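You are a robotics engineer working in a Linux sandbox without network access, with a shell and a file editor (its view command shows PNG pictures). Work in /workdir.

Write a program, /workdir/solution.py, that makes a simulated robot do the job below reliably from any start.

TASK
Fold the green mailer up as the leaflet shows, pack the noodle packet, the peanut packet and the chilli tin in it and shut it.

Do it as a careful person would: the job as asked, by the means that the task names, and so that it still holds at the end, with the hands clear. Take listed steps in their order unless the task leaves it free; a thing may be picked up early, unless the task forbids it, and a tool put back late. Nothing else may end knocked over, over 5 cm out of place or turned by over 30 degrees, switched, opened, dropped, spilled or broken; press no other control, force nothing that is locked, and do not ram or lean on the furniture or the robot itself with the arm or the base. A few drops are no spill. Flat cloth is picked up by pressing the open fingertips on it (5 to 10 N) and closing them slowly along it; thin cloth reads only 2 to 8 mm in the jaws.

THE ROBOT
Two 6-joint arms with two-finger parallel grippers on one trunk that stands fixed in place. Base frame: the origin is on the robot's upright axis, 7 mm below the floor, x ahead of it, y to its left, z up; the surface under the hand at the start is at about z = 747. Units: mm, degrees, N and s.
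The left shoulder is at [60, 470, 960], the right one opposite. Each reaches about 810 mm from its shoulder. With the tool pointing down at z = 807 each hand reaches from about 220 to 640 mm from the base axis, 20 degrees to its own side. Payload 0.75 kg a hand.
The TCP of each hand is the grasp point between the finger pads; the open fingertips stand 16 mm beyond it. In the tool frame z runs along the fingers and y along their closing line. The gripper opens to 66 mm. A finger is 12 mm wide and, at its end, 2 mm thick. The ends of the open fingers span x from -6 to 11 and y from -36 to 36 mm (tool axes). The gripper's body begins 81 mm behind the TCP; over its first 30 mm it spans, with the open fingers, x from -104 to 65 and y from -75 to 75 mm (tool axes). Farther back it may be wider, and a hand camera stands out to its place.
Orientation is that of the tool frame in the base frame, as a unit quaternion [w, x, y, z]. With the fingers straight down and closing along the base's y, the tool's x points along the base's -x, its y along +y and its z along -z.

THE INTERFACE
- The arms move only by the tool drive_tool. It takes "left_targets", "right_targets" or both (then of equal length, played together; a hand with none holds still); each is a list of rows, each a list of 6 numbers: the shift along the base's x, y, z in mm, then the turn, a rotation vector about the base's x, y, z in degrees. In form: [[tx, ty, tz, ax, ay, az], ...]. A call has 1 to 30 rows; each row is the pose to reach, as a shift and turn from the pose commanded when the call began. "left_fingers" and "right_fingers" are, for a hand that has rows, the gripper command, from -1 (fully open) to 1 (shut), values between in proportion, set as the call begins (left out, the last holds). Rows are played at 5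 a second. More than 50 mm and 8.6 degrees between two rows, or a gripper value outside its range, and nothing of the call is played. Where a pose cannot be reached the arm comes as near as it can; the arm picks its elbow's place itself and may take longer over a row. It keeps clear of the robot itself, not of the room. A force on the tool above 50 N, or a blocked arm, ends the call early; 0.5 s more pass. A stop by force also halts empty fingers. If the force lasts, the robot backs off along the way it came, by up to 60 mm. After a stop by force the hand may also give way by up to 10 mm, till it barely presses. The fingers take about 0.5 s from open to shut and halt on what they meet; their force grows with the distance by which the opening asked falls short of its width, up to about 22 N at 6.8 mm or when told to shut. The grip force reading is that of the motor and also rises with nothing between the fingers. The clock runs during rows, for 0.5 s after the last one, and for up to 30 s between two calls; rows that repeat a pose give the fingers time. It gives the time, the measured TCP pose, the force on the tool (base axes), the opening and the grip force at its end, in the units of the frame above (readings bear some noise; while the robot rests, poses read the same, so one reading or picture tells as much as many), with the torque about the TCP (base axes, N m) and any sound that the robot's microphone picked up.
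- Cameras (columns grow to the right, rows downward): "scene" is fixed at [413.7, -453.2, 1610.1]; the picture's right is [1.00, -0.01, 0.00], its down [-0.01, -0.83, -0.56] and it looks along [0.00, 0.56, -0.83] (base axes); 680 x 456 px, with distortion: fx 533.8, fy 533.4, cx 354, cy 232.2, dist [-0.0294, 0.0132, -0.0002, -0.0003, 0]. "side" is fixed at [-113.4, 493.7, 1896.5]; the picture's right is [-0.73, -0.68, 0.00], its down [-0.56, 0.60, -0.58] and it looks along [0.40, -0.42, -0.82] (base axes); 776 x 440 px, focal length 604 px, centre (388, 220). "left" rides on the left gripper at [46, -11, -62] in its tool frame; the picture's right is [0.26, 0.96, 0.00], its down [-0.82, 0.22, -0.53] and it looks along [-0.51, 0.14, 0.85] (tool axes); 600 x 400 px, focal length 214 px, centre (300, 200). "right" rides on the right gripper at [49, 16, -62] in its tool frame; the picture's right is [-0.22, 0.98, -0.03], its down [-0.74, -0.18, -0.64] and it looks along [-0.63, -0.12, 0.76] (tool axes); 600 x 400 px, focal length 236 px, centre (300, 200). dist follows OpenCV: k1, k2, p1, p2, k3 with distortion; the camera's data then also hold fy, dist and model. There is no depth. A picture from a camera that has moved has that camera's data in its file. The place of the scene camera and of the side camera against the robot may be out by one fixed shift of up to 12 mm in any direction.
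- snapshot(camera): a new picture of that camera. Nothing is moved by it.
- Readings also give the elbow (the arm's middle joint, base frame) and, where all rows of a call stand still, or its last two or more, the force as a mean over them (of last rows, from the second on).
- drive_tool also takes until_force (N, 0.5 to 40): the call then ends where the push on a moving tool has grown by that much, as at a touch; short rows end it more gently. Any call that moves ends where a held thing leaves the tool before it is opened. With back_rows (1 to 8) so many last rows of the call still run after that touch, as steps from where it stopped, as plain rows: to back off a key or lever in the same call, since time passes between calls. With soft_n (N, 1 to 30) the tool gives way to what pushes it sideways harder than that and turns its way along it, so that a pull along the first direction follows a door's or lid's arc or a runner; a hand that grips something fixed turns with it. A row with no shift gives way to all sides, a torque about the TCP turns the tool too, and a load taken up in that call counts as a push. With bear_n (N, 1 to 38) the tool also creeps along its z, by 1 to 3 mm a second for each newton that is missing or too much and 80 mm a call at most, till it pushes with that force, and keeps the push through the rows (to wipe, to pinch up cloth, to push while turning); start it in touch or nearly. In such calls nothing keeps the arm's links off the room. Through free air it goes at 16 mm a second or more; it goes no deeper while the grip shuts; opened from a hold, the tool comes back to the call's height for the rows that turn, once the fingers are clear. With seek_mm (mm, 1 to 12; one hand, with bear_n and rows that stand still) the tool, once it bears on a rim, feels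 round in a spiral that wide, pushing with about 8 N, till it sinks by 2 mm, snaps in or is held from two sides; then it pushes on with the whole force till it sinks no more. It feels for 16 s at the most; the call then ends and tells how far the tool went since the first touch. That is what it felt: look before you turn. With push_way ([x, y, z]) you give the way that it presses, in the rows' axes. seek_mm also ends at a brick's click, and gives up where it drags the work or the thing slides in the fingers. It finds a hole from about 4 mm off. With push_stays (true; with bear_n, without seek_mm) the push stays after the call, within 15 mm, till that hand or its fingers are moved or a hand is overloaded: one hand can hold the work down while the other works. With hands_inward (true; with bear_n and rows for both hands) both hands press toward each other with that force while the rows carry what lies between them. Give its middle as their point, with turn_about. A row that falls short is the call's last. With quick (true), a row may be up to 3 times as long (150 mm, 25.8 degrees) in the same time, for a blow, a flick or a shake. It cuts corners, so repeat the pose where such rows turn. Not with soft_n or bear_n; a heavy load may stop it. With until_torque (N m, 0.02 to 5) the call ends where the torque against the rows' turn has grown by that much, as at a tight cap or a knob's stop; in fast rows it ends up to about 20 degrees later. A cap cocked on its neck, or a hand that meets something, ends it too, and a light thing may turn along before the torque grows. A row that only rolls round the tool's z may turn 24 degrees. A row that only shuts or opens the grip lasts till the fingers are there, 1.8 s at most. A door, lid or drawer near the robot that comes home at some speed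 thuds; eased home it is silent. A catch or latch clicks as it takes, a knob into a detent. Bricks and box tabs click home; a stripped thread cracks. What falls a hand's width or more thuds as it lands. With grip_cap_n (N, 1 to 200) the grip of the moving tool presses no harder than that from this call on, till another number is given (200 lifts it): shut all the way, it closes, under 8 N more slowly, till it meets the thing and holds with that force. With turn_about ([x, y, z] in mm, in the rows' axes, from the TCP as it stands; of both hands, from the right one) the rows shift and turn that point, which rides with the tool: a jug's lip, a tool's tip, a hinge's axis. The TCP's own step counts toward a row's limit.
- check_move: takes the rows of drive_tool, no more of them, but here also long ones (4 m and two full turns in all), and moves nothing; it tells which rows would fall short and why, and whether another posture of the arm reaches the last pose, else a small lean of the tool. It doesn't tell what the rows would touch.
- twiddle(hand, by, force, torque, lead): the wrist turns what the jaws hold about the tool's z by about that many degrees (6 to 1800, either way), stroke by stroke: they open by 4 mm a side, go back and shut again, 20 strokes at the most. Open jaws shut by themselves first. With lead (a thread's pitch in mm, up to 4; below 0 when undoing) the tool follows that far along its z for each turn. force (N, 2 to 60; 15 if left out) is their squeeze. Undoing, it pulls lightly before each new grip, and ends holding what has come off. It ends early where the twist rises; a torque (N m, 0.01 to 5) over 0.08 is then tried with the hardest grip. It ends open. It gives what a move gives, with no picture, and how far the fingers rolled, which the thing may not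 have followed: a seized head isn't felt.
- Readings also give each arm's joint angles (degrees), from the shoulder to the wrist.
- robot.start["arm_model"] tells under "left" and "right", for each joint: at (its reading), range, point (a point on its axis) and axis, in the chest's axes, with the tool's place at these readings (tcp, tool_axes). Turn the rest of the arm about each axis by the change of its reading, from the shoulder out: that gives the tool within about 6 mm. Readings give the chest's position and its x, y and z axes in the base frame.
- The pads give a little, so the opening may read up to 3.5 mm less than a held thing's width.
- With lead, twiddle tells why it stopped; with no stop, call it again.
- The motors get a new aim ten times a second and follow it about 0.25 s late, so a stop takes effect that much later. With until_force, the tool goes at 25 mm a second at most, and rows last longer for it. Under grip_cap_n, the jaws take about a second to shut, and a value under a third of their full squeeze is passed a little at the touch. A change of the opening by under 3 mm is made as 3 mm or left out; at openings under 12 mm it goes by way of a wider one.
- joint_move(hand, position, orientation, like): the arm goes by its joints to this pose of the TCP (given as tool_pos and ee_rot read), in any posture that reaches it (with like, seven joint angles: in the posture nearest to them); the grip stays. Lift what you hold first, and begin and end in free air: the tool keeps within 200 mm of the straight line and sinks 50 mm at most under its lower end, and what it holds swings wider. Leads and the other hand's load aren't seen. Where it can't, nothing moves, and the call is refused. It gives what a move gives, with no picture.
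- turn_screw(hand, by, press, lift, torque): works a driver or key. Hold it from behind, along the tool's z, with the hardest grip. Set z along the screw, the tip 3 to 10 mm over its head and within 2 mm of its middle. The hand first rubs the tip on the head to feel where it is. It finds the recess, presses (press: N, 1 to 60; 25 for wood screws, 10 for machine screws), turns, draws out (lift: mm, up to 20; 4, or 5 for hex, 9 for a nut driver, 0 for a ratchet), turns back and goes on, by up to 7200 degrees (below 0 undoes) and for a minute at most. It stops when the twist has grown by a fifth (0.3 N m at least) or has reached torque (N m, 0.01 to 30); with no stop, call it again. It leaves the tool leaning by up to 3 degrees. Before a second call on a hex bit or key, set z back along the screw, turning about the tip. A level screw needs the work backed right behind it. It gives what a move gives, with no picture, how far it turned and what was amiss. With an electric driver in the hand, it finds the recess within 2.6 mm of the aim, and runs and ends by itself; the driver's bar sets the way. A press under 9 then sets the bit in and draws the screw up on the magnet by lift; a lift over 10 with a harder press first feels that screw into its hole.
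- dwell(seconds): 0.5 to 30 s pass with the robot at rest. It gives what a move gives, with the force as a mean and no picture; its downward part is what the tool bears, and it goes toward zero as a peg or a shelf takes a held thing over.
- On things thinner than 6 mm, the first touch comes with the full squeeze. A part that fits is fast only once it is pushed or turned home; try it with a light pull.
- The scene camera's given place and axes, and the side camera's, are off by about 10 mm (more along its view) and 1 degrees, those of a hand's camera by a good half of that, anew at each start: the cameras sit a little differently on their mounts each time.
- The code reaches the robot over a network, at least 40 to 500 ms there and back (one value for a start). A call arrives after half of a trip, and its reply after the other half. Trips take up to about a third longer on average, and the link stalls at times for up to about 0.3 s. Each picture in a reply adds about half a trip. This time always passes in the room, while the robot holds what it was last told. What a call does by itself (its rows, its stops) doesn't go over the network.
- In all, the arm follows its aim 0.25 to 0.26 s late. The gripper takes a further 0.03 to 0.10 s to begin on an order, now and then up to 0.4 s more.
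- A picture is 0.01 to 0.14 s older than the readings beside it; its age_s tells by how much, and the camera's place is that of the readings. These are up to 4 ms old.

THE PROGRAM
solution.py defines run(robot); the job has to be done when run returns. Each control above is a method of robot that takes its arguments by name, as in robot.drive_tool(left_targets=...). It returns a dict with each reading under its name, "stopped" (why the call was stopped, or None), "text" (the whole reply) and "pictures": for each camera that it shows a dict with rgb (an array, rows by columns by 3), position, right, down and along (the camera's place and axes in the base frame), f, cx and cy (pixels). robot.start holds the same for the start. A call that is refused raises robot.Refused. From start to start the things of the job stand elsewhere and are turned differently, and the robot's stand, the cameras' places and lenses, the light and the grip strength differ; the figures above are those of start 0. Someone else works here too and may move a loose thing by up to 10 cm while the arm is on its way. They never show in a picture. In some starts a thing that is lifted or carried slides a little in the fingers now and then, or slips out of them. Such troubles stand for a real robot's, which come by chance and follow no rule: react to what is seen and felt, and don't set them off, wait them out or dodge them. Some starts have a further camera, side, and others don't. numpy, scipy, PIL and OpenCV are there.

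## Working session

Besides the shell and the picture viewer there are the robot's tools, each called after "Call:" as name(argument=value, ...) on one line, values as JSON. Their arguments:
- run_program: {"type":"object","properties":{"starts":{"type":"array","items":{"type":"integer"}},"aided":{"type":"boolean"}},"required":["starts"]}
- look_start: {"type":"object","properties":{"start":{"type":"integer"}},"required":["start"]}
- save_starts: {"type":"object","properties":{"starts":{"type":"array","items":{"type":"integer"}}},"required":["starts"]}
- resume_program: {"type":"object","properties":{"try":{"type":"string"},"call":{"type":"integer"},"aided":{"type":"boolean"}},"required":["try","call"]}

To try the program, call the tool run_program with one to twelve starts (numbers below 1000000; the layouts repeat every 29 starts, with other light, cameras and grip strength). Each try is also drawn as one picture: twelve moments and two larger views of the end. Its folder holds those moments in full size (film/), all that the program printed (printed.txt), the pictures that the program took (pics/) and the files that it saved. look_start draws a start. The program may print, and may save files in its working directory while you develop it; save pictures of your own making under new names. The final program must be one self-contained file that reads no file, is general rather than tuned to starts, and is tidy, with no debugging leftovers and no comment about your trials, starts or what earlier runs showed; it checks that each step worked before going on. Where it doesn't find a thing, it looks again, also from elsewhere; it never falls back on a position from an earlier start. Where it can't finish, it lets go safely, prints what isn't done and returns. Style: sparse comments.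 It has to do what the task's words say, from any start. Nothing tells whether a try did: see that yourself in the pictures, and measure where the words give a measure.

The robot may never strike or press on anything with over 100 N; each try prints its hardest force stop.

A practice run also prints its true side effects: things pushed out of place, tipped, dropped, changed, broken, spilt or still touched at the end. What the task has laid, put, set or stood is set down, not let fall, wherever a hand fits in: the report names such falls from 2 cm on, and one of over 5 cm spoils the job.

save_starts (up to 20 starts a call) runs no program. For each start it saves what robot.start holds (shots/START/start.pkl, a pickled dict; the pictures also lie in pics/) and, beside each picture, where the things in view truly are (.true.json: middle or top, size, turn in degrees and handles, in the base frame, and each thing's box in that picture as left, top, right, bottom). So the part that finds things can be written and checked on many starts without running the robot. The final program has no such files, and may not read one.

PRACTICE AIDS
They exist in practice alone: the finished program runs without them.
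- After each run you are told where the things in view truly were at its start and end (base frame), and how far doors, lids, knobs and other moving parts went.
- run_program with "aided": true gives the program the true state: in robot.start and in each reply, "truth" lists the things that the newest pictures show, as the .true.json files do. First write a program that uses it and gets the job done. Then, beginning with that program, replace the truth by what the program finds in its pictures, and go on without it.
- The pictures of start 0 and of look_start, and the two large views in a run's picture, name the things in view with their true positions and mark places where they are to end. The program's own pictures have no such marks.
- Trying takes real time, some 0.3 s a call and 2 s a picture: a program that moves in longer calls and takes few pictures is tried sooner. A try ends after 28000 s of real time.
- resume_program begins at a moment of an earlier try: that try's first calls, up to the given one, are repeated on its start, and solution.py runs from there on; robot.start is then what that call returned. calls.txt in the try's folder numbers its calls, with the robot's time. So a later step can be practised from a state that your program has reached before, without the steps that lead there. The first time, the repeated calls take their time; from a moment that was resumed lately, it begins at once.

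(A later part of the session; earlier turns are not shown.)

```bash
cd /workdir && cat src/5_cell.py
```

```text
# ---------------------------------------------------------------- looking and getting about

def key_poses(moves):
    """A few poses that stand for the moves, as arrays."""
    poses = [pose for move in moves for pose in move.poses]
    kept = poses[:1]
    for pose in poses:
        if norm(pose.p - kept[-1].p) > 20 or np.trace(pose.R.T @ kept[-1].R) < 2.98:
            kept += between(kept[-1], pose, 60, 16)
    return Pose(np.array([pose.p for pose in kept]), np.array([pose.R for pose in kept]))


class Cell(Body):
    """The robot with what it has seen on the table."""

    def __init__(self, robot):
        super().__init__(robot)
        self.cameras = {name: Camera(self.arms.get(name)) for name in robot.start["pictures"]}
        self.first = {name: View(self.cameras[name], data) for name, data in robot.start["pictures"].items()}
        self.fixed = [name for name in self.cameras if name not in self.arms]
        self.mailer = None
        self.table = None
        self.blocks = {"platform": PLATFORM}
        self.margin = 45
        self.rng = np.random.default_rng(0)

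    def view(self, name):
        return View(self.cameras[name], self.robot.snapshot(camera=name)["pictures"][name])

    def gauge(self, side):
        """A function of postures that gives the arm's balls and their gaps to table, other arm, card and things."""
        arm, other, card = self.arms[side], self.arms[OTHER[side]], self.mailer.cloud()
        raised, (others, sizes) = cKDTree(card[card[:, 2] > self.mailer["z"] + 6]), other.balls(other.q)

        def gaps(q, width=None):
            middles, radii = arm.balls(q, width)
            distances = [middles[..., 2] - self.mailer["z"] - CLUTTER,
                         (cdist(middles.reshape(-1, 3), others) - sizes).min(1).reshape(middles.shape[:-1]),
                         raised.query(middles, distance_upper_bound=120)[0].clip(0, 120) - CARD]
            return middles, np.stack(distances + [b.distance(middles) for b in self.blocks.values()], -1) - radii[:, None]
        return gaps

    def waypoint(self, arm, ends):
        """A random posture: one of the ends drawn back, or a scattered mix of both."""
        if self.rng.random() < 0.4:
            q = ends[self.rng.integers(2)]
            p, R, _ = arm.tip_at(q)
            away = self.rng.random(3) ** 2 @ [250 * Z, -120 * R[:, 2], 150 * SIGN[arm.side] * Y]
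            q = min(arm.postures(p + away, R), key=lambda near: norm(near - q))
        else:
            shares = self.rng.uniform(-0.5, 1.5, 2).clip(0, 1).repeat(3)
            q = ends[0] + shares * (ends[1] - ends[0]) + self.rng.normal(size=6) * self.rng.uniform(3, 35)
        q = q.clip(arm.chain.low + 8, arm.chain.high - 8)
        x, _, z = arm.chain.fk(q)[0]
        return q if 120 < x < 720 and z < 1200 and q[2] < 160 else self.waypoint(arm, ends)

    def route(self, side, goal, direct=True):
        """Postures that lead to the goal clear of everything; near either end its own gaps are enough."""
        arm, gaps = self.arms[side], self.gauge(side)
        ends = [gaps(q) for q in (arm.q, goal)]

        def advance(a, b):
            q = np.linspace(a, b, int(np.abs(b - a) @ [0.5, 0.5, 0.4, 0.2, 0.2, 0.1]) + 3)
            middles, gap = gaps(q)
            need = np.min([g - 4 + 0.2 * norm(middles - m)[..., None] for m, g in ends], 0)
            free = (gap >= np.minimum(need, self.margin)).all((1, 2))
            return b if free.all() else q[int(0.7 * free.argmin())]

        def shortened(path):
            if len(path) == 1:
                return []
            k = next(k for k in range(len(path) - 1, 0, -1) if k == 1 or advance(path[0], path[k]) is path[k])
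            return [path[k]] + shortened(path[k:])

        if direct and advance(arm.q, goal) is goal:
            return [goal]
        trees, found = ([[arm.q]], [[goal]]), []
        for i in range(600):
            target, paths = self.waypoint(arm, (arm.q, goal)), {}
            for k in (i % 2, 1 - i % 2):
                paths[k] = min(trees[k], key=lambda path: norm(path[-1] - target))
                reached, target = target, advance(paths[k][-1], target)
                if norm(target - paths[k][-1]) > 3:
                    trees[k].append(paths[k] + [target])
            if reached is target:
                path = paths[0] + [target] + paths[1][::-1]
                found.append(shortened(path) if direct else path[1:2] + shortened(path[1:]))
            if found and i > 40:
                return min(found, key=lambda path: np.sum(norm(np.diff([arm.q] + path, axis=0)) + 40))
        raise Stuck(f"the {side} arm has no free way")

    def travel(self, side, goal, tries=3):
        arm = self.arms[side]
        try:
            stops = self.route(side, goal, tries == 3)
            while stops:
                tips = arm.chain.fk(np.linspace(arm.q_aim, stops[0], 9))[0]
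                if norm(tips - np.linspace(tips[0], tips[-1], 9)).max() > 130 or tips[:, 2].min() < tips[::8, 2].min() - 25:
                    stops.insert(0, (arm.q_aim + stops[0]) / 2)
                else:
                    self.swing(side, stops.pop(0))
        except Stuck:
            if tries == 1:
                raise
            self.travel(side, goal, tries - 1)

    def park(self, side):
        q = self.arms[side].postures(np.array([340, 440 * SIGN[side], 960]), ori(0, 0, 0))
        q = q[np.abs(q[:, 3]).argmin()]
        if norm(q - self.arms[side].q) > 5:
            self.travel(side, q)

    def viewpoints(self, side, target, heights, slant, count=900):
        """Free postures in which a hand's camera has the target in the part of its picture beside the fingers."""
        arm, view = self.arms[side], self.first[side]
        tip = arm.tip_at(view.q)
        at = target + np.c_[self.rng.uniform(-slant, slant, (count, 2)), np.ones(count)] * self.rng.uniform(*heights, (count, 1))
        along = unit(target - at)
        right = unit(np.cross(self.rng.normal(size=(count, 3)), along))
        R = np.stack([right, np.cross(along, right), along], 2) @ rot(X, -14) @ view.R.T @ tip.R
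        q, room = arm.ease((at + R @ tip.R.T @ (tip.p - view.p))[:, None], R[:, None])
        q = q[(room > 12) & (R[:, 2, 2] < -0.35), 0]
        return q[self.gauge(side)(q)[1].min((1, 2)) > self.margin]

    def telling_postures(self, side, count):
        """The postures whose pictures of the blank tell most about an arm's joint offsets."""
        arm, view = self.arms[side], self.first[side]
        middle = self.mailer.to_base(touch((50, 20 * SIGN[side], 0), np.eye(3))).p
        postures = self.viewpoints(side, middle, (140, 300), 0.8)
        p, R, points, axes = arm.chain.fk(postures + arm.offset)
        lens, own = (p + R @ arm.lens)[:, None], np.swapaxes(R, 1, 2)
        blank = np.broadcast_to(self.mailer.twists()[:4], (len(p), 4, 6))
        T = np.concatenate([twist(axes, points), slide(own), twist(own, lens), blank], 1)
        blur = (norm(lens - middle)[..., None] / 220) ** 1.5
        J = np.concatenate([T[..., :3] / 0.003, (T[..., 3:] + np.cross(T[..., :3], lens)) / blur], 2)
        gains, known, chosen = J @ np.swapaxes(J, 1, 2), np.diag(np.r_[view.camera.spread, 9, 9, 9, 2] ** -2.0), []
        for _ in range(min(count, len(p))):
            worth = np.linalg.slogdet(known + gains)[1]
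            worth[chosen] = -np.inf
            chosen.append(worth.argmax())
            known = known + gains[chosen[-1]]
        return list(postures[chosen])

    def first_sight(self, views):
        """Finds the blank, the leaflet and the board, and corrects the cameras roughly."""
        fixed = [view for view in views if not view.camera.arm]
        self.mailer = find_blank(fixed, TABLE) or find_blank(views, TABLE) or self.mailer
        if not self.mailer:
            raise Stuck("the mailer is not in sight")
        frames = self.mailer.frames()
        for view in views:
            def cover(offset):
                view.camera.fix[:6] = offset
                view.place()
                return view.cover(*frames)
            if view.camera.arm:
                cover(climb(cover, view.camera.fix[:6].copy(), [0, 0, 0, 4, 4, 4], 3))
        self.adjust(views, (20, 12, 8, 5, 3, 3))

    def adjust(self, views, reaches):
        spread = np.r_[30, 30, 8, 5, np.zeros(len(STATE) - 4)]
        agree = fit(views, self.mailer, spread, reaches, self.cameras.values())[0]
        wide = [view for view in views if view.p[2] > self.mailer["z"] + 300]
        for name, find in (("leaflet", find_leaflet), ("board", find_board)):
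            block = find(wide, self.mailer["z"] - CARD / 2)
            if block:
                self.blocks[name] = block
        return agree

    def calibrate(self):
        """Learns the errors of arms and cameras from pictures of the flat blank."""
        views = list(self.first.values())
        self.first_sight(views)
        self.park("left")
        for _ in range(3):
            for side in ("right", "left"):
                arm, postures = self.arms[side], self.telling_postures(side, 8)
                while postures:
                    postures.sort(key=lambda q: norm(q - arm.q))
                    self.travel(side, postures.pop(0))
                    views.append(self.view(side))
                self.park(side)
            before = self.mailer.cloud()
            last = self.look()
            if norm(self.mailer.cloud() - before).max() < 4:
                break
            views = last
        if np.median(self.adjust(views + last, (30, 20, 12, 8, 5, 3, 3))) < 60 or len(self.blocks) < 3:
            raise Stuck("the cameras do not show the table well enough")
        self.survey()

    def survey(self):
        """Notes how near the table surely comes, from what lies on it."""
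        board, y = self.blocks["board"], np.arange(-900, 901, 30)
        lying = np.vstack([self.mailer.cloud()[:, :2], oblong(*2 * board.half[:2]) @ board.R[:2, :2].T + board.middle[:2]])
        self.table = y, (lying[:, :1] + 0.1 * np.abs(lying[:, 1:] - y)).min(0) - 5
        self.margin = 22

    def overhang(self, points):
        return np.interp(points[..., 1], *self.table) - points[..., 0]

    def step_back(self, side):
        """Takes a hand to where it sees the mailer well and hides little of it."""
        arm, middle = self.arms[side], self.mailer.state[:3] + 50 * Z
        postures = self.viewpoints(side, middle, (220, 320), 1.1)
        balls, cost = arm.balls(postures)[0] - middle, norm(postures - arm.q)
        for name in self.fixed:
            cost += 2 * (220 - norm(np.cross(balls, unit(self.first[name].p - middle))).min(1)).clip(0)
        self.travel(side, postures[cost.argmin()]) if len(postures) else self.park(side)

    def look(self, *creases):
        """Finds the mailer again, and measures the named creases and the walls that still spring."""
        mailer = self.mailer
        high = [side for side, arm in self.arms.items() if arm.pose().p[2] > mailer["z"] + 150]
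        views = [self.view(name) for name in self.fixed + high]
        asked = [STATE.index(name) for name in {*creases, *(w for w in ("front", "back") if mailer[w] > 10 > mailer["left top"])}]
        steps = np.zeros(len(STATE))
        steps[[0, 1, 3]], steps[asked] = (48, 48, 16), 24

        def score(state):
            frames = Mailer(state).frames()
            return sum(view.cover(*frames) for view in views) - 4 * np.sum(np.abs(state - mailer.state) / steps.clip(1))

        seeds = [mailer.state] + [mailer.state * np.where(np.isin(STATE, creases), k, 1) for k in (0, 0.5) if creases]
        seen = Mailer(max((climb(score, seed, steps, 4) for seed in seeds), key=score))
        if score(seen.state) < score(np.r_[mailer.state[:4], seen.state[4:]]) + 6 * len(views):
            seen.state[:4] = mailer.state[:4]
        spread = np.r_[5, 5, 0.3, 3, np.where(np.abs(seen.state[4:]) < 3, 0.7, 2.5)]
        spread[asked] = 8
        doubt = fit(views, seen, spread, (8, 5, 3, 3))[1]
        if (doubt[[0, 1, 3]] > [1.0, 1.0, 0.6]).any():
            fit(views + [self.view(side) for side in SIGN if side not in high], seen, spread, (10, 6, 4, 3))
        inside = np.concatenate([view.green[view.mask(*seen.frames()) > 0] for view in views])
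        if np.sum(inside < -0.5) > 0.3 * np.sum(inside > 0.5):
            raise Stuck("the mailer does not look as it should")
        kept = [0, 1, 3] + asked
        mailer.state[kept] = seen.state[kept]
        return views
```

```bash
cd /workdir && cat src/6_job.py; echo ------; cat dev/exp.py
```

```text
# ---------------------------------------------------------------- the job

ROOM = 14


def apart(a, b):
    return norm((a - b) * [1, 1, 0, 2.5])


def placed(points, places):
    return points @ rot(Z, -places[..., 3]) + places[..., None, :3]


class Job(Cell):
    """One hand always holds the mailer while the other folds."""

    holder = None
    force = 0

    def act(self, side, move):
        """Plays one move, while a hand that presses the blank down leans against its push."""
        arm, other = self.arms[side], self.arms[OTHER[side]]
        poses, hold = [arm.aim()], other.aim()
        for pose in move.poses:
            poses += between(poses[-1], self.mailer.to_base(pose), move.step, 7)
        paths = {side: arm.follow(poses[1:])}
        if self.holder == other.side and other.width > 25:
            shares = [(-0.5 * pose.push[:3] * [1, 1, 0], pose.p - hold.p) for pose in poses[1:]]
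            paths[other.side] = [(other.q_aim, np.r_[f - self.force * Z, np.cross(lever, f) * Z]) for f, lever in shares]
        self.play(paths, {} if move.width is None else {side: move.width}, move.cap)
        if arm.width < move.least:
            raise Stuck("the card slipped off the fingertip")

    def approach(self, side, moves):
        """Goes to where the moves begin, with the wrist in the posture that suits them all."""
        arm = self.arms[side]
        q, room = arm.ease(*self.mailer.to_base(key_poses(moves))[:2])
        self.travel(side, q[np.argmax(np.minimum(room, 15) - norm(q[:, 0] - arm.q) / 100), 0])

    def perform(self, side, moves, later=()):
        self.approach(side, [*moves, *later])
        if not self.holder:
            self.look()
        for move in moves:
            self.act(side, move)

    def shift(self, side, ways, width=None, down=0):
        """Moves a hand from where it is, without turning it."""
        p, R, _ = self.mailer.from_base(self.arms[side].pose())
        self.act(side, Move([touch(p + way, R, 0, -k * Z) for way, k in zip(ways, np.resize(down, len(ways)))], width))

    def bear(self, side, force):
        self.shift(side, np.zeros((4, 3)), down=np.linspace(-self.arms[side].push[2], force, 5)[1:])

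    def let_go(self, side):
        arm = self.arms[side]
        self.bear(side, 0)
        if arm.width < 25:
            out = -62 * self.mailer.from_base(arm.pose()).R[:, 2]
            self.shift(side, [0 * Z, 0 * Z, out + 8 * Z, out + 25 * Z + 40 * SIGN[side] * V], 28)
        else:
            self.shift(side, [25 * Z])
        if self.holder == side:
            self.holder = None

    def hold(self, side, moves, force):
        """Takes hold of the mailer, and only then frees the other hand."""
        def miss():
            return norm((self.mailer.from_base(self.arms[side].pose()).p - moves[-1].poses[-1].p) * [1, 1, 2])

        if moves and (self.holder != side or miss() > 10):
            if self.holder == side:
                self.let_go(side)
            self.perform(side, moves)
        elif self.holder == side and self.force == force:
            return
        self.bear(side, force)
        if self.holder == OTHER[side]:
            self.let_go(self.holder)
        self.holder, self.force = side, force
        self.look()
        if moves and miss() > 14:
            raise Stuck(f"the {side} hand has no good hold")

    def strain(self, places, side, keys, width):
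        """By place of the mailer, how much a hand lacks of room to its limits, to things and to the table's edge."""
        arm = self.arms[side]
        q, room = arm.ease(placed(keys.p, places), rot(Z, places[..., 3:]) @ keys.R)
        middles, radii = arm.balls(q[0], width)
        distances = [block.distance(middles) for block in self.blocks.values()]
        distances.append(PLATFORM.distance(arm.balls(q[0] - arm.offset, width)[0]))  # as the robot itself reckons
        gaps = [room.max(0)] + [(distance - radii).min((-1, -2)) for distance in distances]
        over = np.where(middles[..., 2] < self.mailer["z"] + 10, self.overhang(middles), 0).max((-1, -2))
        return np.sum(np.clip([*(ROOM - np.array(gaps)), over], 0, None) ** 4, 0)

    def card_gap(self, places):
        edges = placed(self.mailer.local().cloud()[-len(EDGE_POINT) // 2::2], places)
        return np.min([block.distance(edges).min(-1) for block in self.blocks.values()], 0)

    def hardship(self, places, tasks):
        over = self.overhang(placed(PANELS["base"].outline, places)).max(-1)
        own = np.sum(np.clip([over, 1.5 * (10 - self.card_gap(places))], 0, None) ** 4, 0)
        return np.sqrt(own + sum(self.strain(places, *task) for task in tasks)) / 10

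    def best_place(self, tasks, later):
        """The place for the mailer that leaves the hands most room."""
        now = self.mailer.state[:4]

        def cost(places):
            total = self.hardship(places, tasks) + apart(places, now) / 150
            if self.pinched():
                p, R, _ = self.mailer.from_base(self.arms[self.holder].pose())
                way = np.linspace(now, places, 5)[1:]
                total += np.sqrt(self.strain(way, self.holder, Pose(p[None], R[None]), 9)).mean(0) / 20
                total += (5 - self.card_gap(way).min(0)).clip(0)
            return total + sum(np.minimum(self.strain(places, *task) ** 0.25, 30) for task in later) / 6

        best, costs = now[None], cost(now[None])
        for count, spread in ((300, 100), (200, 40), (150, 16), (100, 6)):
            places = self.rng.choice(best, count) + self.rng.normal(size=(count, 4)) * [0.8, 0.8, 0, 0.3] * spread
            places, costs = np.vstack([best, places]), np.r_[costs, cost(places)]
            best, costs = places[np.argsort(costs)[:6]], np.sort(costs)[:6]
        return best[0]

    def pushes(self):
        """Ways of a fingertip against the free edges that lie on the table, and where they take the mailer."""
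        local = self.mailer.local()
        (R, t), card = local.frames(), local.cloud()
        points, tree = turned(R[EDGE_PANEL], EDGE_POINT) + t[EDGE_PANEL], cKDTree(card * [1, 1, 0.3])
        free = (points[:, 2] < 1) & (tree.query(points + 16 * EDGE_OUT)[0] > 14)
        for along in (-16, 16):
            free &= tree.query(points + along * EDGE_ALONG - 3 * EDGE_OUT)[0] < 6.5
        points, inward = points[free][::2], -EDGE_OUT[free][::2]
        middle = card.mean(0) * [1, 1, 0]
        spin = np.cross(points - middle, inward) / np.mean(norm(card[card[:, 2] < 1] - middle) ** 2)
        pace = 4 / norm(inward + np.cross(spin, points - middle))[:, None]
        places = [np.tile(self.mailer.state[:4], (len(points), 1))]
        for _ in range(30):
            shift = turned(rot(Z, places[-1][:, 3]), inward - np.cross(spin, middle))
            places.append(places[-1] + np.c_[shift, np.degrees(spin[:, 2])] * pace)
        return points, inward, np.stack(places, 1)

    def nudge(self, place):
        """Pushes the mailer toward a place with the shut fingertips; False if no push brings it nearer."""
        points, inward, places = self.pushes()
        gaps = self.card_gap(places)
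        cost = apart(places, place) + 3 * np.maximum.accumulate((np.minimum(gaps[:, :1], 6) - gaps).clip(0), 1)
        gauges = {side: self.gauge(side) for side in SIGN}
        for i, k in zip(*np.unravel_index(np.argsort(cost, None), cost.shape)):
            if cost[i, k] > cost[i, 0] * 0.95 - 1:
                return False
            stage, gap, up = np.array([(0, 15, 70), (0, 15, 0), *[(n, 4, 0) for n in (*range(0, k, 4), k, k)],
                                       (k, 15, 3), (k, 15, 70)]).T
            turns = rot(Z, places[i, stage, 3])
            way = turned(turns, points[i] - np.outer(gap, inward[i]) + np.outer(up, Z)) + places[i, stage, :3]
            for side in sorted(SIGN, key=lambda s: -SIGN[s] * (points[i, 1] - 60)):
                outward = atan2(*(way[0] - self.arms[side].chain.shoulder)[1::-1]) - self.mailer["yaw"]
                R = np.array([turns @ ori(outward, *angles) for angles in product((0, -20, 20, 36), (0, 90, -90))])
                q, room = self.arms[side].ease(way, R)
                for wrist, n in np.argwhere(room > 6):
                    gap = gauges[side](q[wrist, n], 0)[1]
                    if gap[..., 3:].min() > 4 and gap[:3, :, 2].min() > 10 and self.overhang(way).max() < 0:
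                        if gap[..., 1].min() < 100 or self.arms[OTHER[side]].pose().p[2] < place[2] + 150:
                            self.park(OTHER[side])
                        self.travel(side, q[wrist, n, 0])
                        forces = (1.5 * turns @ inward[i] - 3 * Z) * (up == 0)[:, None]
                        poses = [self.mailer.from_base(touch(*pose, 0, f)) for *pose, f in zip(way, R[n], forces)]
                        self.act(side, Move(poses[:1] * 3 + poses, 0, step=18))
                        self.mailer.state[:4] = places[i, k]
                        return True

    def carry(self, place):
        """Slides the mailer to a place by the wall that a hand pinches."""
        side, now = self.holder, self.mailer.state[:4]
        grip = touch(*self.mailer.from_base(self.arms[side].pose())[:2], 0, -4 * Z)
        way = [Mailer(k).to_base(grip) for k in (now, *np.linspace(now, place, int(apart(place, now) / 14) + 2))]
        self.act(side, Move([self.mailer.from_base(pose) for pose in way]))
        self.mailer.state[:4] = place
        self.bear(side, self.force)

    def pinched(self):
        return self.holder and self.arms[self.holder].width < 25

    def make_room(self, *tasks, later=()):
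        """Moves the mailer to where the hands can do the tasks, and if possible the later ones too."""
        tasks, later = ([(side, key_poses(moves), moves[0].width) for side, moves in part] for part in (tasks, later))
        now = self.mailer.state[:4]
        if self.hardship(now, tasks) < 4:
            return
        place = self.best_place(tasks, later)
        for count in range(12):
            if self.hardship(now, tasks) < self.hardship(place, tasks) + 3 + count / 2 or apart(now, place) < 5:
                return
            if self.pinched():
                self.carry(place)
            else:
                if self.holder:
                    self.let_go(self.holder)
                if not self.nudge(place):
                    return
            self.look()

    def back_off(self, side):
        """Frees a hand after a mishap, and renews the other's hold."""
        self.shift(side, [-45 * self.mailer.from_base(self.arms[side].pose()).R[:, 2] + 10 * Z], 66)
        if self.holder:
            self.bear(self.holder, self.force)

    def crease(self, fold, later=()):
        """Repeats a fold till its crease stays folded."""
        name, side, moves, grip, expected, least = fold
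        for _ in range(4):
            try:
                self.make_room(*fold.tasks(self.mailer), later=later)
                if grip:
                    self.hold(OTHER[side], grip, 27 if side == "right" else 22)
                self.perform(side, moves(self.mailer))
                self.mailer[name] = expected
            except Stuck as mishap:
                print(f"folding the {name}: {mishap}")
                self.back_off(side)
            self.step_back(side)
            self.look(name)
            if self.mailer[name] >= least:
                return
        raise Stuck(f"the {name} does not stay folded")

    def creases(self, folds, ahead=()):
        for i, fold in enumerate(folds):
            mailer, later = Mailer(self.mailer.state), []
            for before, coming in zip([*folds, *ahead][i:i + 3], [*folds, *ahead][i + 1:]):
                mailer[before.name] = before.expected
                later += coming.tasks(mailer)
            self.crease(fold, later)

    def roll_side(self, side):
        """Rolls a side wall over the ears and presses it down till its tabs click."""
        mailer, rest = self.mailer, finish_roll(side) + seat_tabs(side)
        self.make_room((side, begin_roll(side) + rest), *[("right", HOLD_INSIDE), ("right", draw_ears())] * (side == "left"))
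        if side == "left":
            self.hold("right", HOLD_INSIDE, 22)
        self.perform(side, begin_roll(side), rest)
        mailer.fold(side, {"outer": 90, "top": 42, "inner": 36, "back ear": 92, "front ear": 92})
        if side == "left":
            self.let_go("right")
            self.perform("right", draw_ears())
            mailer["back"] = mailer["front"] = 88
        self.look()
        self.clicks = 0
        for move in rest:
            self.act(side, move)
            if self.clicks >= 2 and self.arms[side].width < 14:
                break
        else:
            raise Stuck(f"the tabs of the {side} wall did not click")
        mailer.fold(side, {"top": 81, "inner": 99, "back ear": 90, "front ear": 90})
        mailer["back"] = mailer["front"] = 89
        if side == "left":
            self.shift("right", [(0, -16, 18), (0, -70, 24)])
        self.hold(side, None, 12)

    def square_ears(self):
        self.make_room(*[("right", nip_ear("right", end)) for end in (1, -1)], later=SIDES["right"].tasks(self.mailer))
        for wall, end in (("back", 1), ("front", -1)):
            self.perform("right", nip_ear("right", end))
            self.mailer[f"right {wall} ear"] = 90
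            self.look()

    def pack(self):
        pass

    def fold_flaps(self):
        self.force = 20
        self.bear("right", 20)
        self.crease(WINGS["left"], [("left", pinch_wall("left"))])
        self.make_room(("left", pinch_wall("left")))
        self.hold("left", pinch_wall("left"), 16)
        self.creases([TUCK, WINGS["right"]])

    def shut(self):
        self.make_room(("right", shut_lid(59)))
        self.let_go("left")
        self.park("left")
        self.perform("right", shut_lid(self.mailer["tuck"]))
        self.mailer["lid"] = self.mailer["tuck"] = 90
        self.park("right")
        self.look("lid")

    def steps(self):
        return [("finding the things", self.calibrate),
                ("raising the back wall", lambda: self.creases(WALLS[:2], WALLS[2:] + EARS)),
                ("raising the front wall", lambda: self.creases(WALLS[2:], EARS)),
                ("folding the ears in", lambda: self.creases(EARS, [SIDES["left"]])),
                ("raising the left side", lambda: self.crease(SIDES["left"])),
                ("locking the left side", lambda: self.roll_side("left")),
                ("squaring the right ears", self.square_ears),
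                ("raising the right side", lambda: self.crease(SIDES["right"])),
                ("locking the right side", lambda: self.roll_side("right")),
                ("packing the goods", self.pack),
                ("folding the lid's flaps", self.fold_flaps),
                ("shutting the lid", self.shut)]


def run(robot):
    job = Job(robot)
    steps = job.steps()
    try:
        while steps:
            steps[0][1]()
            steps.pop(0)
    except Stuck as reason:
        print(f"Stopped: {reason}. Not done: {', '.join(name for name, _ in steps)}.")
------
def jaws(z, down=0, v=-58, u=0):
    return touch((u + 5, v, z), ori(81, 68, 0), 0, -down * Z)
def rollerr(j):
    a=j.arms['right'];return logm(a.aim().R.T@a.pose().R).round(1).tolist()
def draw(j,u=0,F=24):
    j.act('right', Move([jaws(88,v=-110,u=u),jaws(84,u=u),jaws(74,u=u),jaws(71,2,u=u),jaws(71,4,u=u)],66))
    j.bear('right',F);j.say(f'ROLL {rollerr(j)}')
    for w in (54,42,32,24):
        j.shift('right',[0*Z]*3,w,F);j.say(f'ROLL {rollerr(j)}')
    j.peek()
def undraw(j):
    j.bear('right',0);j.act('right',Move([jaws(88)]*3))
```

```bash
cd /workdir && cat src/3_sight.py; cat tools/build.py; cat tools/log.py
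```

```text
# ---------------------------------------------------------------- sight

def sample(image, px):
    px = np.atleast_3d(px.T).T.astype(np.float32) if px.ndim < 3 else px.astype(np.float32)
    out = cv2.remap(image, px[..., 0], px[..., 1], cv2.INTER_LINEAR, borderMode=cv2.BORDER_CONSTANT)
    return out[0] if len(out) == 1 else out


def climb(score, x, steps, halvings):
    """Raises a score by steps along each coordinate."""
    best = score(x)
    moves = np.diag(steps)[np.flatnonzero(steps)].astype(float)
    for _ in range(halvings):
        before = -np.inf
        while best > before:
            before = best
            for move in np.vstack([moves, -moves]):
                tried = score(x + move)
                if tried > best:
                    best, x = tried, x + move
        moves /= 2
    return x


class Camera:
    """A camera's corrections: the joint offsets of its arm, and the shift and turn on its mount."""

    def __init__(self, arm=None):
        self.arm = arm
        self.fix = np.zeros(12)
        self.cast = np.zeros(2)
        self.spread = np.array([2, 2, 2, 4, 2, 4, 6, 6, 6, 0.7, 0.7, 0.7] if arm else [1] * 6 + [10, 10, 20, 1, 1, 1])
        self.jitter = np.repeat([0.5, 0.1] if arm else [0.3, 0.02], 3)
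        if arm:
            arm.offset = self.fix[:6]


class View:
    """A picture, with a map that is 1 on green, -1 on other lit things and near 0 on the dark robot."""

    def __init__(self, camera, data):
        self.camera = camera
        self.q = camera.arm and camera.arm.q
        axes = np.transpose([data["right"], data["down"], data["along"]])
        self.given = np.array(data["position"], float), Rotation.from_matrix(axes).as_matrix()
        self.f = np.array([data["f"], data.get("fy", data["f"])], float)
        self.centre = np.array([data["cx"], data["cy"]], float) - 0.5
        self.dist = data.get("dist")
        self.rgb = cv2.GaussianBlur(np.asarray(data["rgb"], np.float32), (0, 0), 0.7)
        self.size = np.array(self.rgb.shape[1::-1])
        self.light = self.rgb.max(2) / np.float32(max(140, np.percentile(self.rgb[::3, ::3].min(2), 90)))
        logs = np.log(self.rgb + 6)
        chroma = logs[..., [1]] - logs[..., [0, 2]]
        grey = (self.light > 0.65) & (self.rgb.max(2) < 250) & (np.abs(chroma - [-0.08, 0.08]).max(2) < 0.22)
        if grey.mean() > 0.03:
            camera.cast = np.median(chroma[grey][::7], 0)
        self.chroma = (chroma - camera.cast).astype(np.float32)
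        green = np.clip(np.minimum(self.chroma[..., 0], 3 * self.chroma[..., 1]) / 0.12 - 1.5, -1, 1)
        self.lit = np.clip((self.light - 0.42) / 0.15, 0, 1)
        self.green = np.where(green > 0, green, green * self.lit)
        self.place()

    def place(self):
        """Applies the camera's corrections, and notes how each of them moves it."""
        (p, R), arm, fix = self.given, self.camera.arm, self.camera.fix
        joints = np.zeros((6, 6))
        if arm:
            p0, R0 = arm.chain.fk(self.q)[:2]
            p1, R1, points, axes = arm.chain.fk(self.q + arm.offset)
            p, R, joints = p1 + R1 @ R0.T @ (p - p0), R1 @ R0.T @ R, twist(axes, points)
        self.p, self.R = p + R @ fix[6:9], R @ expm(fix[9:])
        self.twists = np.vstack([joints, slide(R.T), twist(R.T, self.p)])

    def project(self, points):
        local = (points - self.p) @ self.R
        xy = local[..., :2] / np.maximum(local[..., 2:], 5.0)
        if self.dist is not None:
            k1, k2, p1, p2, k3 = self.dist
            r2 = np.minimum(np.sum(xy * xy, -1, keepdims=True), 2.0)
            xy = xy * (1 + r2 * (k1 + r2 * (k2 + r2 * k3)) + 2 * xy.clip(-2, 2) @ [[p2], [p1]]) + r2 * [p2, p1]
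        return np.clip(xy * self.f + self.centre, -4000, 4000)

    def mask(self, R, t):
        px = np.round(8 * self.project(turned(R[EDGE_PANEL], EDGE_POINT) + t[EDGE_PANEL])).astype(np.int32)
        mask = np.zeros(self.green.shape, np.uint8)
        for outline in np.split(px, np.flatnonzero(np.diff(EDGE_PANEL)) + 1):
            cv2.fillPoly(mask, [outline], 1, shift=3)
        return mask

    def cover(self, R, t):
        """The green less the other area, in square cm, that the panels cover."""
        mask = self.mask(R, t)
        return cv2.mean(self.green, mask)[0] * cv2.countNonZero(mask) * (norm(t[0] - self.p) / self.f[0] / 10) ** 2

    def outline(self, R, t):
        """The edge samples on the mailer's silhouette: their panels, places, pixels and outward normals."""
        R_, t_ = R[EDGE_PANEL], t[EDGE_PANEL]
        points = turned(R_, EDGE_POINT) + t_
        px = self.project(points)
        along, out, up = (self.project(points + turned(R_, way)) - px for way in (EDGE_ALONG, EDGE_OUT, Z))
        normal = unit(along[:, ::-1] * [1, -1])
        normal *= np.sign(np.sum(normal * out, 1, keepdims=True))
        points = points + R_[:, :, 2] * np.sign(np.sum(normal * up, 1, keepdims=True)) * CARD / 2
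        px, depth, mask = self.project(points), (points - self.p) @ self.R[:, 2:], self.mask(R, t)
        seen = (depth[:, 0] > 25) & (px > 5).all(1) & (px < self.size - 6).all(1)
        for gap in (2.0, np.maximum(4.5, 5 * self.f[0] / np.maximum(depth, 25))):
            seen &= sample(mask, px + normal * gap) == 0
        return EDGE_PANEL[seen], points[seen], px[seen], normal[seen]

    def edges(self, R, t, reach):
        """Where green ends near the silhouette: the panels, the offsets, and the offsets' change with a twist."""
        panels, points, px, normal = self.outline(R, t)
        if len(px) < 2:
            return panels[:0], np.zeros(0), np.zeros((0, 6))
        s = np.arange(-reach - 4, reach + 4.1, 0.5)
        line = px[:, None] + normal[:, None] * s[:, None]
        green, shade = sample(self.green, line), sample(self.rgb, line) @ [0.5, 0.2, 0.3]
        step, rise = (np.roll(shade, -k, 1) - np.roll(shade, k, 1) for k in (1, 6))
        good = (np.roll(green, 6, 1) > 0) & (np.roll(green, -6, 1) < -0.3) & (rise > 0.12 * shade)
        good &= (step >= np.roll(step, 1, 1)) & (step > np.roll(step, -1, 1)) & (step > 0.15 * rise)
        good[:, :8] = good[:, -8:] = False
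        i = np.flatnonzero(good.any(1))
        k = np.where(good, np.abs(s), np.inf)[i].argmin(1)
        a, b, c = (step[i, k + j] for j in (-1, 0, 1))
        slope = np.sum((self.project(points[i, None] + np.eye(3)) - px[i, None]) * normal[i, None], 2)
        return panels[i], s[k] + 0.25 * (a - c) / (a - 2 * b + c), np.c_[np.cross(points[i], slope), slope]


def fit(views, mailer, spread, reaches, cameras=()):
    """Moves the mailer, and the given cameras, onto the edges in the views.

    Returns how many edges agree in each view, and the doubt left in the mailer's state.
    """
    n = len(STATE)
    prior = np.diag(1 / (np.concatenate([spread] + [camera.spread for camera in cameras]) ** 2 + 1e-6))
    moved = np.concatenate([np.zeros(n)] + [camera.fix for camera in cameras])
    for reach in reaches:
        frames, twists, rows = mailer.frames(), mailer.twists(), []
        for view in views:
            view.place()
            panels, offsets, slopes = view.edges(*frames, reach)
            own = -slopes @ view.twists.T
            J = np.hstack([slopes @ twists.T * MOVED_BY[panels]] + [own * (c is view.camera) for c in cameras])
            rows.append((J, own[:, 6:] * view.camera.jitter, offsets, offsets.copy()))
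        scale = max(0.5, reach / 5)
        for _ in range(4):
            H, g, shakes = prior.copy(), -prior @ moved, []
            for J, shake, offsets, rest in rows:
                w = 1 / (scale ** 2 + rest ** 2) / 4
                shakes.append(np.linalg.solve(shake.T * w @ shake + np.eye(6), shake.T * w))
                steady = (J - shake @ (shakes[-1] @ J)).T * w
                H, g = H + steady @ J, g + steady @ offsets
            step = np.linalg.solve(H, g)
            for (J, shake, offsets, rest), solver in zip(rows, shakes):
                rest[:] = offsets - J @ step
                rest -= shake @ (solver @ rest)
        moved += step
        mailer.state += step[:n]
        for camera, part in zip(cameras, step[n:].reshape(-1, 12)):
            camera.fix += part
    for view in views:
        view.place()
    return np.array([np.sum(np.abs(row[3]) < 1.2) for row in rows]), np.sqrt(np.diag(np.linalg.inv(H)))


def match(layers, shapes, yaws, low, high, cell):
    """Finds where level shapes (height, weight, outline) best cover the (view, map) layers: x, y, yaw and score."""
    grid = np.stack(np.meshgrid(*(np.arange(a, b, cell) for a, b in zip(low, high))), -1)
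    maps = {z: np.mean([sample(layer, view.project(np.insert(grid, 2, z, 2))) for view, layer in layers], 0)
            for z in {shape[0] for shape in shapes}}
    half = int(max(norm(shape[2]).max() for shape in shapes) / cell) + 2
    best = (0, 0, 0, -np.inf)
    for yaw in yaws:
        kernels = {z: np.zeros((2 * half + 1, 2 * half + 1), np.float32) for z in maps}
        for z, weight, outline in shapes:
            corners = outline @ rot(Z, yaw)[:2, :2].T / cell + half
            cv2.fillPoly(kernels[z], [np.round(8 * corners).astype(np.int32)], weight, shift=3)
        score = sum(cv2.filter2D(maps[z], -1, kernels[z], borderType=cv2.BORDER_CONSTANT) for z in maps)
        score /= sum(kernel.clip(0).sum() for kernel in kernels.values())
        if score.max() > best[3]:
            best = (*grid.reshape(-1, 2)[score.argmax()], yaw, score.max())
    return best


def oblong(length, width):
    return np.array([(1, 1), (-1, 1), (-1, -1), (1, -1)]) * [length / 2, width / 2]


def find_blank(views, z):
    shapes = [(z, 1, panel.outline[:, :2]) for panel in PANELS.values()]
    x, y, yaw, score = match([(v, v.green) for v in views], shapes, range(-180, 180, 6), (0, -700), (1000, 700), 8.0)
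    return Mailer([x, y, z, yaw]) if score > 0.3 else None


def find_leaflet(views, z):
    """Finds the stand by its dark green drawings, given as bars (up its face, to the left, width, weight)."""
    bars = [(up, *bar) for up in (26, 48, 68) for bar in ((-60, 280, -1.5), (-122, 104, 1), (5, 90, 1))]
    bars += [(68, 135, 70, 1), (215, 135, 95, 1), (2, -60, 260, -0.7), (92, -60, 260, -0.7)]
    shapes = [(z + up * cos(LEAFLET_LEAN), weight, oblong(10, width) + (up * sin(LEAFLET_LEAN), left))
              for up, left, width, weight in bars]
    layers = [(view, view.green.clip(0)) for view in views]
    x, y, yaw, score = match(layers, shapes, range(-30, 31, 2), (300, -700), (1100, 500), 5.0)
    R = rot(Z, yaw) @ rot(Y, LEAFLET_LEAN)
    return Block([x, y, z] + R @ [60, 0, 150], R, np.array([60, 205, 155])) if score * len(views) > 0.5 else None


def wood(view):
    warm = np.minimum(-view.chroma[..., 0] / 0.05, (view.chroma[..., 1] - view.chroma[..., 0]) / 0.14)
    return np.clip(warm - 1.2, -1, 1) * view.lit


def find_board(views, z):
    """The board, as high as the goods on it."""
    layers = [(view, wood(view)) for view in views]

    def search(size, *region):
        return *match(layers, [(z + BOARD, -1, oblong(*size + 40)), (z + BOARD, 1, oblong(*size))], *region), size

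    *at, yaw, score, size = search(np.array([300, 140]), range(-90, 90, 4), (0, -700), (1000, 700), 6.0)
    region = yaw + np.arange(-3, 4, 1.5), np.subtract(at, 220), np.add(at, 220), 3.0
    sizes = np.array(list(product((280, 300, 320), (130, 140, 150))))
    *at, yaw, score, size = max((search(size, *region) for size in sizes), key=lambda found: found[3])
    return Block(np.r_[at, z], rot(Z, yaw), np.r_[size / 2, BOARD + 20]) if score > 0.3 else None
import glob,sys
parts=[open(f).read().rstrip('\n') for f in sorted(glob.glob('/workdir/src/[0-9]*.py'))]
code='\n\n\n'.join(parts)+'\n'
open('/workdir/dev/prog.py','w').write(code)
if len(sys.argv)>1:
    tail='' if sys.argv[1]=='final' else '\n\n'+'\n'.join(sys.argv[2:])+'\n'+open('/workdir/dev/tail.py').read()
    open('/workdir/solution.py','w').write(code+tail)
"""tools/log.py RUN [from] [to] [level]: level 0 = headings, prints and crease looks; 1 = + lines with truth news; 2 = all"""
import sys,glob,re
a=sys.argv[1:]+[None]*3
for d in sorted(glob.glob(f'/workdir/runs/{a[0]}' + ('' if '_' in a[0] else '_*'))):
    lo,hi,lv=int(a[1] or 0),int(a[2] or 9999),int(a[3] or 0);n=0;out=[]
    for l in open(d+'/log.txt'):
        m=re.match(r'#(\d+) \d+s +(.*)',l)
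        if m:n=int(m[1]);l=m[2]
        l=l.strip()
        if not lo<=n<=hi:continue
        e=re.search(r'err\((.*?)\)',l);bad=e and max(abs(float(x)) for x in e[1].split(','))>2
        if lv==0:
            if l.startswith('look'):
                k=re.findall(r'\S+:\S+/\S+',l)
                if k or bad:out.append(f"#{n} "+' '.join(k+[e[0]]*bool(bad)))
            elif l.startswith(('PRINT','!','RES')) or not m and not l.startswith(('scene','side','left','right')):out.append(f'#{n} '+l[:130])
        elif lv==2 or '=' in l or bad or l[0].isupper() or l[0]=='!' or ':' in l or not m:
            out.append(f'{n} '+re.sub(r' (d|err)\(-?[01],-?[01],-?[01],-?[01]\)','',l)[:170])
    print(d.split('/')[-1],(' | ' if lv==0 else '\n').join(out))
```

```bash
cd /workdir && ls runs | tail -5; ls dev tools; python3 tools/log.py 112 0 9999 1 | tail -40
```

```text
108_start12
109_start12
110_start12
111_start12
112_start12
dev:
__pycache__
exp.py
fold.py
geo.py
kin.py
lab.py
lib0.py
motion.py
prog.py
shut_ok.py
steps.py
tail.py
vis.py

tools:
build.py
bundle0.py
calib1.py
calib2.py
dry.py
first.py
grip.py
layouts.py
leaf0.py
log.py
map.py
mock.py
montage.py
rect.py
sag.py
st.py
stiff.py
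stiff2.py
sweep.py
tab.py
tops.py
views.py
112_start12 324 STEP 5 locking the left side
325 l(-1,87,31) e(2,-3,4) L(0,0,-3) w24 M=415,-61,747,-12,0 Linner=88
325 RES 24 83.9 85.6 88.5 71.6 88.3
330 PEEK front:84 back:86 Ltop:72 Rtop:0
330 RES 24 83.9 85.6 88.5 71.6 88.2
331 l(-1,88,87) e(0,1,-1) L(-4,3,2) w24 M=413,-68,747,-11,0 back=82 Louter=59 Lfe=81 Lbe=82 Ltop=53 Linner=60
331 RES up 83.9 81.7 58.6 53.0 59.9
332 l(-4,90,86) e(-1,0,1) L(-1,1,1) w0 Louter=55 Lfe=79
334 RES over 83.9 81.3 55.0 53.0 59.9
335 RES on 83.9 81.3 55.0 53.0 59.9
336 l(-1,89,69) e(2,0,3) L(-1,1,-9) w0 Ltop=47 Linner=66
336 RES 8 83.9 81.1 55.8 47.2 66.4
337 l(-1,89,69) e(2,0,3) L(-2,1,-14) w0 Ltop=43 Linner=71
337 RES 14 83.9 81.1 56.4 43.2 70.8
338 l(-1,88,68) e(2,-1,2) L(-4,3,-19) w0 Louter=57 Lfe=82 Ltop=40 Linner=74
338 RES 20 83.9 80.9 57.3 39.9 74.4
339 l(-1,86,67) e(2,-4,1) L(-9,8,-21) w0 Louter=60 Lfe=87 Ltop=38 Linner=77
339 RES 26 83.9 80.7 59.7 37.5 76.9
340 l(-1,86,67) e(2,-4,1) L(-9,8,-27) w0 front=80 Ltop=34 Linner=80
340 RES 32 80.0 80.7 60.1 34.4 80.3
341 l(-1,86,67) e(2,-4,1) L(-9,8,-32) w0 Linner=82
341 RES 38 80.5 80.7 60.4 32.5 82.5
341 PRINT marks 0:0 1:48 2:97 3:150 4:209 5:324 6:341 sim 492 real 36
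```

```bash
cd /workdir && cat dev/tail.py; python3 tools/log.py 110 300 9999 1 | tail -40; python3 tools/log.py 111 0 9999 1 | tail -40
```

```text
import glob as _glob, pickle as _pickle, time as _time, traceback as _tb, sys as _sys
np.set_printoptions(precision=0, suppress=True, linewidth=200)
_NAMES = {'front wall': 'front', 'back wall': 'back', 'lid': 'lid', 'tuck flap': 'tuck'}
for _a in SIGN:
    for _k, _v in {'outer wall': 'outer', 'wall top': 'top', 'inner wall': 'inner', 'front ear': 'front ear', 'back ear': 'back ear', 'lid wing': 'wing'}.items():
        _NAMES[_a + ' ' + _k] = _a + ' ' + _v
_short = lambda k: k.replace('left ', 'L').replace('right ', 'R').replace('front ear', 'fe').replace('back ear', 'be')
_i = lambda v: ','.join('%.0f' % x for x in np.ravel(v)).replace('-0,', '0,')
_log = open('log.txt', 'w', buffering=1)
_print = print
def print(*a):
    _print(str(a[0])[:150]); _log.write('PRINT ' + str(a[0]) + '\n')
def _pack(o):
    if isinstance(o, Block): return ('Block', tuple(o))
    if isinstance(o, Pose): return ('Pose', tuple(o))
    if isinstance(o, Mailer): return ('Mailer', o.state.copy())
    if isinstance(o, dict): return ('dict', {k: _pack(v) for k, v in o.items()})
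    return ('', _pickle.loads(_pickle.dumps(o)))
def _unpack(t):
    k, v = t
    return Block(*v) if k == 'Block' else Pose(*v) if k == 'Pose' else Mailer(v) if k == 'Mailer' else {a: _unpack(b) for a, b in v.items()} if k == 'dict' else v
class Dev(Job):
    n0 = 0; t = 0; M = None; bias = np.zeros(4)
    def __init__(s, robot):
        s.A = {}; s.shown = {}; s.things = {}; s.saved = []
        super().__init__(robot); s.truth(robot.start)
    def n(s): return s.robot._n - 1 + s.n0
    def truth(s, r):
        s.t = r.get('time_s', s.t)
        for t in r.get('truth') or []:
            if t['name'] == 'green mailer': s.M = np.r_[t['centre'], (t['yaw'] + 270) % 360 - 180, t['tilt']]
            elif t['name'][13:] in _NAMES and 'now' in t: s.A[_NAMES[t['name'][13:]]] = t['now']
            elif 'mailer' not in t['name']: s.things[t['name']] = np.r_[t['centre'], t.get('yaw', 0), t.get('tilt', 0)]
    def news(s):
        o = ''
        for k, v in [('M', s.M), *s.A.items(), *s.things.items()]:
            if v is not None and np.abs(v - s.shown.get(k, 0)).max() >= 2: s.shown[k] = v; o += f' {_short(k)}={_i(v)}'
        return o
    def say(s, text):
        _log.write(f'#{s.n()} {s.t:.0f}s {text}{s.news()}\n')
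        if s.mailer and text[0] not in '!?':
            with open('spots.pkl', 'ab') as f: _pickle.dump((s.n(), s.dump()), f)
    def peek(s):
        for c in s.cameras: s.view(c)
        s.say('PEEK ' + ' '.join(f'{_short(k)}:{s.A[k]:.0f}' for k in ('front', 'back', 'left top', 'right top') if k in s.A))
    def take(s, r):
        s.truth(r); super().take(r)
        if r.get('heard') or r.get('stopped'): s.say(f"! {r.get('heard') or ''} {r.get('stopped') or ''}")
        odd = [l for l in r['text'].split('\n') if not re.match(r'(left_|right_|time_s|chest|truth|heard|\w+ joints allow|$)', l)]
        if odd and not r.get('stopped'): s.say('? ' + ' / '.join(odd)[:400])
        return r
    def view(s, name):
        r = s.robot.snapshot(camera=name); s.truth(r); v = View(s.cameras[name], r['pictures'][name])
        if globals().get('KEEP', 1):
            d = dict(r['pictures'][name]); d['rgb'] = cv2.imencode('.png', np.asarray(d['rgb'], np.uint8))[1]
            with open('views.pkl', 'ab') as f:
                _pickle.dump(dict(n=s.n(), name=name, data=d, q={h: a.q for h, a in s.arms.items()}, w={h: a.width for h, a in s.arms.items()}, fix={k: c.fix.copy() for k, c in s.cameras.items()}, cast=s.cameras[name].cast,
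                                  state=s.mailer and s.mailer.state.copy(), M=s.M, A=dict(s.A), things=dict(s.things)), f)
        return v
    def hand(s, h):
        a = s.arms[h]; p = s.mailer.from_base(a.pose()).p; R = rot(Z, -s.mailer['yaw'])
        return f"{h[0]}({_i(p)}) e({_i(p - s.mailer.from_base(a.aim()).p)}) L({_i(R @ a.load())}) w{a.width:.0f}"
    def act(s, side, move):
        try: return super().act(side, move)
        finally: s.say('  ' + s.hand(side))
    def travel(s, side, goal, *a, **k):
        n = s.n(); super().travel(side, goal, *a, **k); s.say(f'  go{s.n() - n} ' + s.hand(side))
    def look(s, *c, **k):
        b = s.mailer.state[:4].copy(); r = super().look(*c, **k); m = s.mailer.state[:4]
        s.say(f"look ({_i(m)}) d({_i(m - b)})" + (f" err({_i(m - s.M[:4] - s.bias)})" if s.M is not None else '') + ''.join(f" {_short(k)}:{s.mailer[k]:.0f}/{s.A.get(k, np.nan):.0f}" for k in c)); return r
    def crease(s, fold, *a, **k): s.say(f'CREASE {fold.name}'); return super().crease(fold, *a, **k)
    def best_place(s, *a, **k):
        r = super().best_place(*a, **k); r is None or s.say(f'PLACE ({_i(r)})'); return r
    def calibrate(s):
        super().calibrate()
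        if s.M is not None: s.bias = s.mailer.state[:4] - s.M[:4]
        s.say('CAL bias ' + ' '.join('%.1f' % x for x in s.bias) + ''.join(f"\n   {k} " + ' '.join('%.1f' % x for x in c.fix[0 if c.arm else 6:]) for k, c in s.cameras.items()))
    def dump(s):
        own = {k: _pack(v) for k, v in s.__dict__.items() if k not in ('robot', 'arms', 'cameras', 'saved', 'n0', 'first')}
        return own, {h: {k: _pack(v) for k, v in a.__dict__.items() if k not in ('chain', 'offset')} for h, a in s.arms.items()}, {k: {a: _pack(b) for a, b in c.__dict__.items() if a != 'arm'} for k, c in s.cameras.items()}
    def load(s, d):
        s.__dict__.update({k: _unpack(v) for k, v in d[0].items()})
        for h, a in s.arms.items(): a.__dict__.update({k: _unpack(v) for k, v in d[1][h].items()})
        for k, c in s.cameras.items():
            c.fix[:] = d[2][k]['fix'][1]; c.__dict__.update({a: _unpack(b) for a, b in d[2][k].items() if a != 'fix'})
        for v in s.first.values(): v.place()
def run(robot):
    t0 = _time.time(); marks = {}; first = 0; resume = globals().get('RESUME')
    if resume:
        start, marks = _pickle.load(open(_glob.glob(f'/workdir/runs/{resume[0]}{"" if "_" in resume[0] else "_*"}/marks.pkl')[0], 'rb'))
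        now, robot.start, first = robot.start, start, resume[1]
    job = Dev(robot)
    if resume:
        if len(resume) > 2:
            with open(_glob.glob(f'/workdir/runs/{resume[0]}{"" if "_" in resume[0] else "_*"}/spots.pkl')[0], 'rb') as f:
                while f.peek(1):
                    spot = _pickle.load(f)
                    if spot[0] == resume[2]: marks[first] = spot
        job.load(marks[first][1]); job.n0 = marks[first][0] - job.n()
        if not isinstance(job.table, tuple): job.table = (np.array([-900, 900]), np.full(2, job.table[:, 0].min() - 5))
        marks = {k: v for k, v in marks.items() if k <= first}
    try:
        for i, (name, step) in list(enumerate(job.steps()))[first:globals().get('LAST', 99) + 1]:
            marks[i] = job.n(), job.dump(); _pickle.dump((robot.start, marks), open('marks.pkl', 'wb'))
            job.say(f'STEP {i} {name}'); globals().get('TRY', lambda j: step())(job)
            if 'TRY' in globals(): break
        marks[i + 1] = job.n(), job.dump(); _pickle.dump((robot.start, marks), open('marks.pkl', 'wb'))
    except Stuck as e: print(f'STUCK step {i}: {e}')
    except Exception: _log.write(_tb.format_exc()); _print(_tb.format_exc()[-500:])
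    print(f"marks {' '.join(f'{k}:{v[0]}' for k, v in marks.items())} sim {job.t:.0f} real {_time.time() - t0:.0f}")
110_start12 304 STEP 5 locking the left side
305 l(11,72,51) e(4,1,4) L(-1,0,-5) w66 Ltop=66 Linner=18
311 PEEK front:92 back:90 Ltop:66 Rtop:0 Lbe=90
312 l(10,71,48) e(3,0,5) L(1,-1,-4) w63 Ltop=70 Linner=22
312 RES 92.4 89.7 69.6 22.5
313 l(15,68,54) e(8,-3,17) L(-1,1,-8) w56 M=416,-68,747,-12,0 back=87
313 RES 92.4 87.4 70.1 22.4
314 l(17,69,60) e(13,-7,29) L(0,0,-13) w42 M=416,-71,747,-13,0 lid=-1
314 RES 92.4 86.7 69.4 23.4
315 l(1,77,27) e(-1,-3,0) L(1,-1,-4) w31 M=415,-67,747,-11,0 front=86 Louter=89 Ltop=98 Linner=52 Rwing=6
315 RES 85.8 86.7 97.5 52.3
316 l(0,79,26) e(-1,-5,2) L(3,-1,-2) w23 M=413,-68,747,-12,0 Linner=64
316 RES 85.8 86.0 97.5 63.6
317 l(-3,85,33) e(0,-6,6) L(-4,4,2) w21 M=413,-62,750,-11,2 Linner=66
317 RES 85.8 86.0 96.0 65.8
318 l(-3,85,33) e(0,-6,6) L(-4,4,1) w20 Ltop=95
318 RES 85.8 86.0 94.7 67.6
319 l(-3,88,30) e(0,-3,3) L(2,-1,-4) w22 M=413,-60,748,-11,1 Linner=68
320 l(-3,90,28) e(0,-1,1) L(-2,1,-2) w22 M=413,-58,748,-11,0
320 RES 85.8 85.9 94.0 68.4
321 l(0,87,31) e(3,-3,4) L(-3,2,-1) w21 M=415,-60,749,-12,1
322 l(-2,89,28) e(1,-1,1) L(-1,1,-1) w21 M=413,-59,747,-11,0
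322 RES 85.7 85.9 93.7 68.9
323 l(0,90,31) e(3,-1,4) L(0,0,-1) w8 M=415,-64,749,-11,1 Ltop=70 Linner=110
324 l(-1,90,29) e(2,-1,2) L(-1,1,-3) w8 M=414,-64,747,-11,0
324 RES 84.1 85.6 70.2 109.9
324 PRINT marks 0:0 1:48 2:97 3:150 4:209 5:304 6:324 sim 465 real 54
111_start12 324 STEP 5 locking the left side
325 RES (0, 8) 84.1 85.6 70.3 109.8
326 RES 5 84.0 85.6 70.3 109.8
327 RES (0, 5) 84.0 85.6 70.4 109.7
328 RES 3 84.0 85.6 70.4 109.7
329 RES (12, None) 83.9 85.5 69.4 109.3
330 l(-4,91,28) e(-1,1,1) L(3,-2,-4) w10 M=413,-62,747,-11,0 front=84
330 RES (0, 5) 83.8 85.5 69.4 109.3
331 l(-3,91,26) e(0,0,-1) L(-4,3,-1) w10 back=85
331 RES 3 83.7 85.4 69.3 109.4
332 RES (0, 8) 83.6 85.4 69.7 110.3
333 RES 6 83.6 85.4 70.5 109.6
334 RES (0, 12) 83.6 85.4 70.6 109.4
335 l(-3,91,24) e(0,1,-3) L(-2,1,-7) w9 Ltop=72
335 RES 9 83.6 85.4 71.8 108.3
336 l(-2,91,26) e(1,1,-1) L(2,-2,-2) w8 Linner=108
336 RES (0, 16) 83.5 85.4 72.1 108.0
337 RES 12 83.5 85.4 73.4 106.7
338 l(-4,91,25) e(-1,1,-2) L(0,0,-1) w8 M=415,-62,751,-11,2 Ltop=74
338 RES (0, None) 83.5 85.4 73.9 106.3
339 l(-8,94,13) e(-5,3,-14) L(-4,3,-8) w8 M=413,-60,747,-11,0 Linner=105
339 RES 16 83.5 85.4 74.8 105.4
339 PRINT marks 0:0 1:48 2:97 3:150 4:209 5:324 6:339 sim 496 real 52
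```

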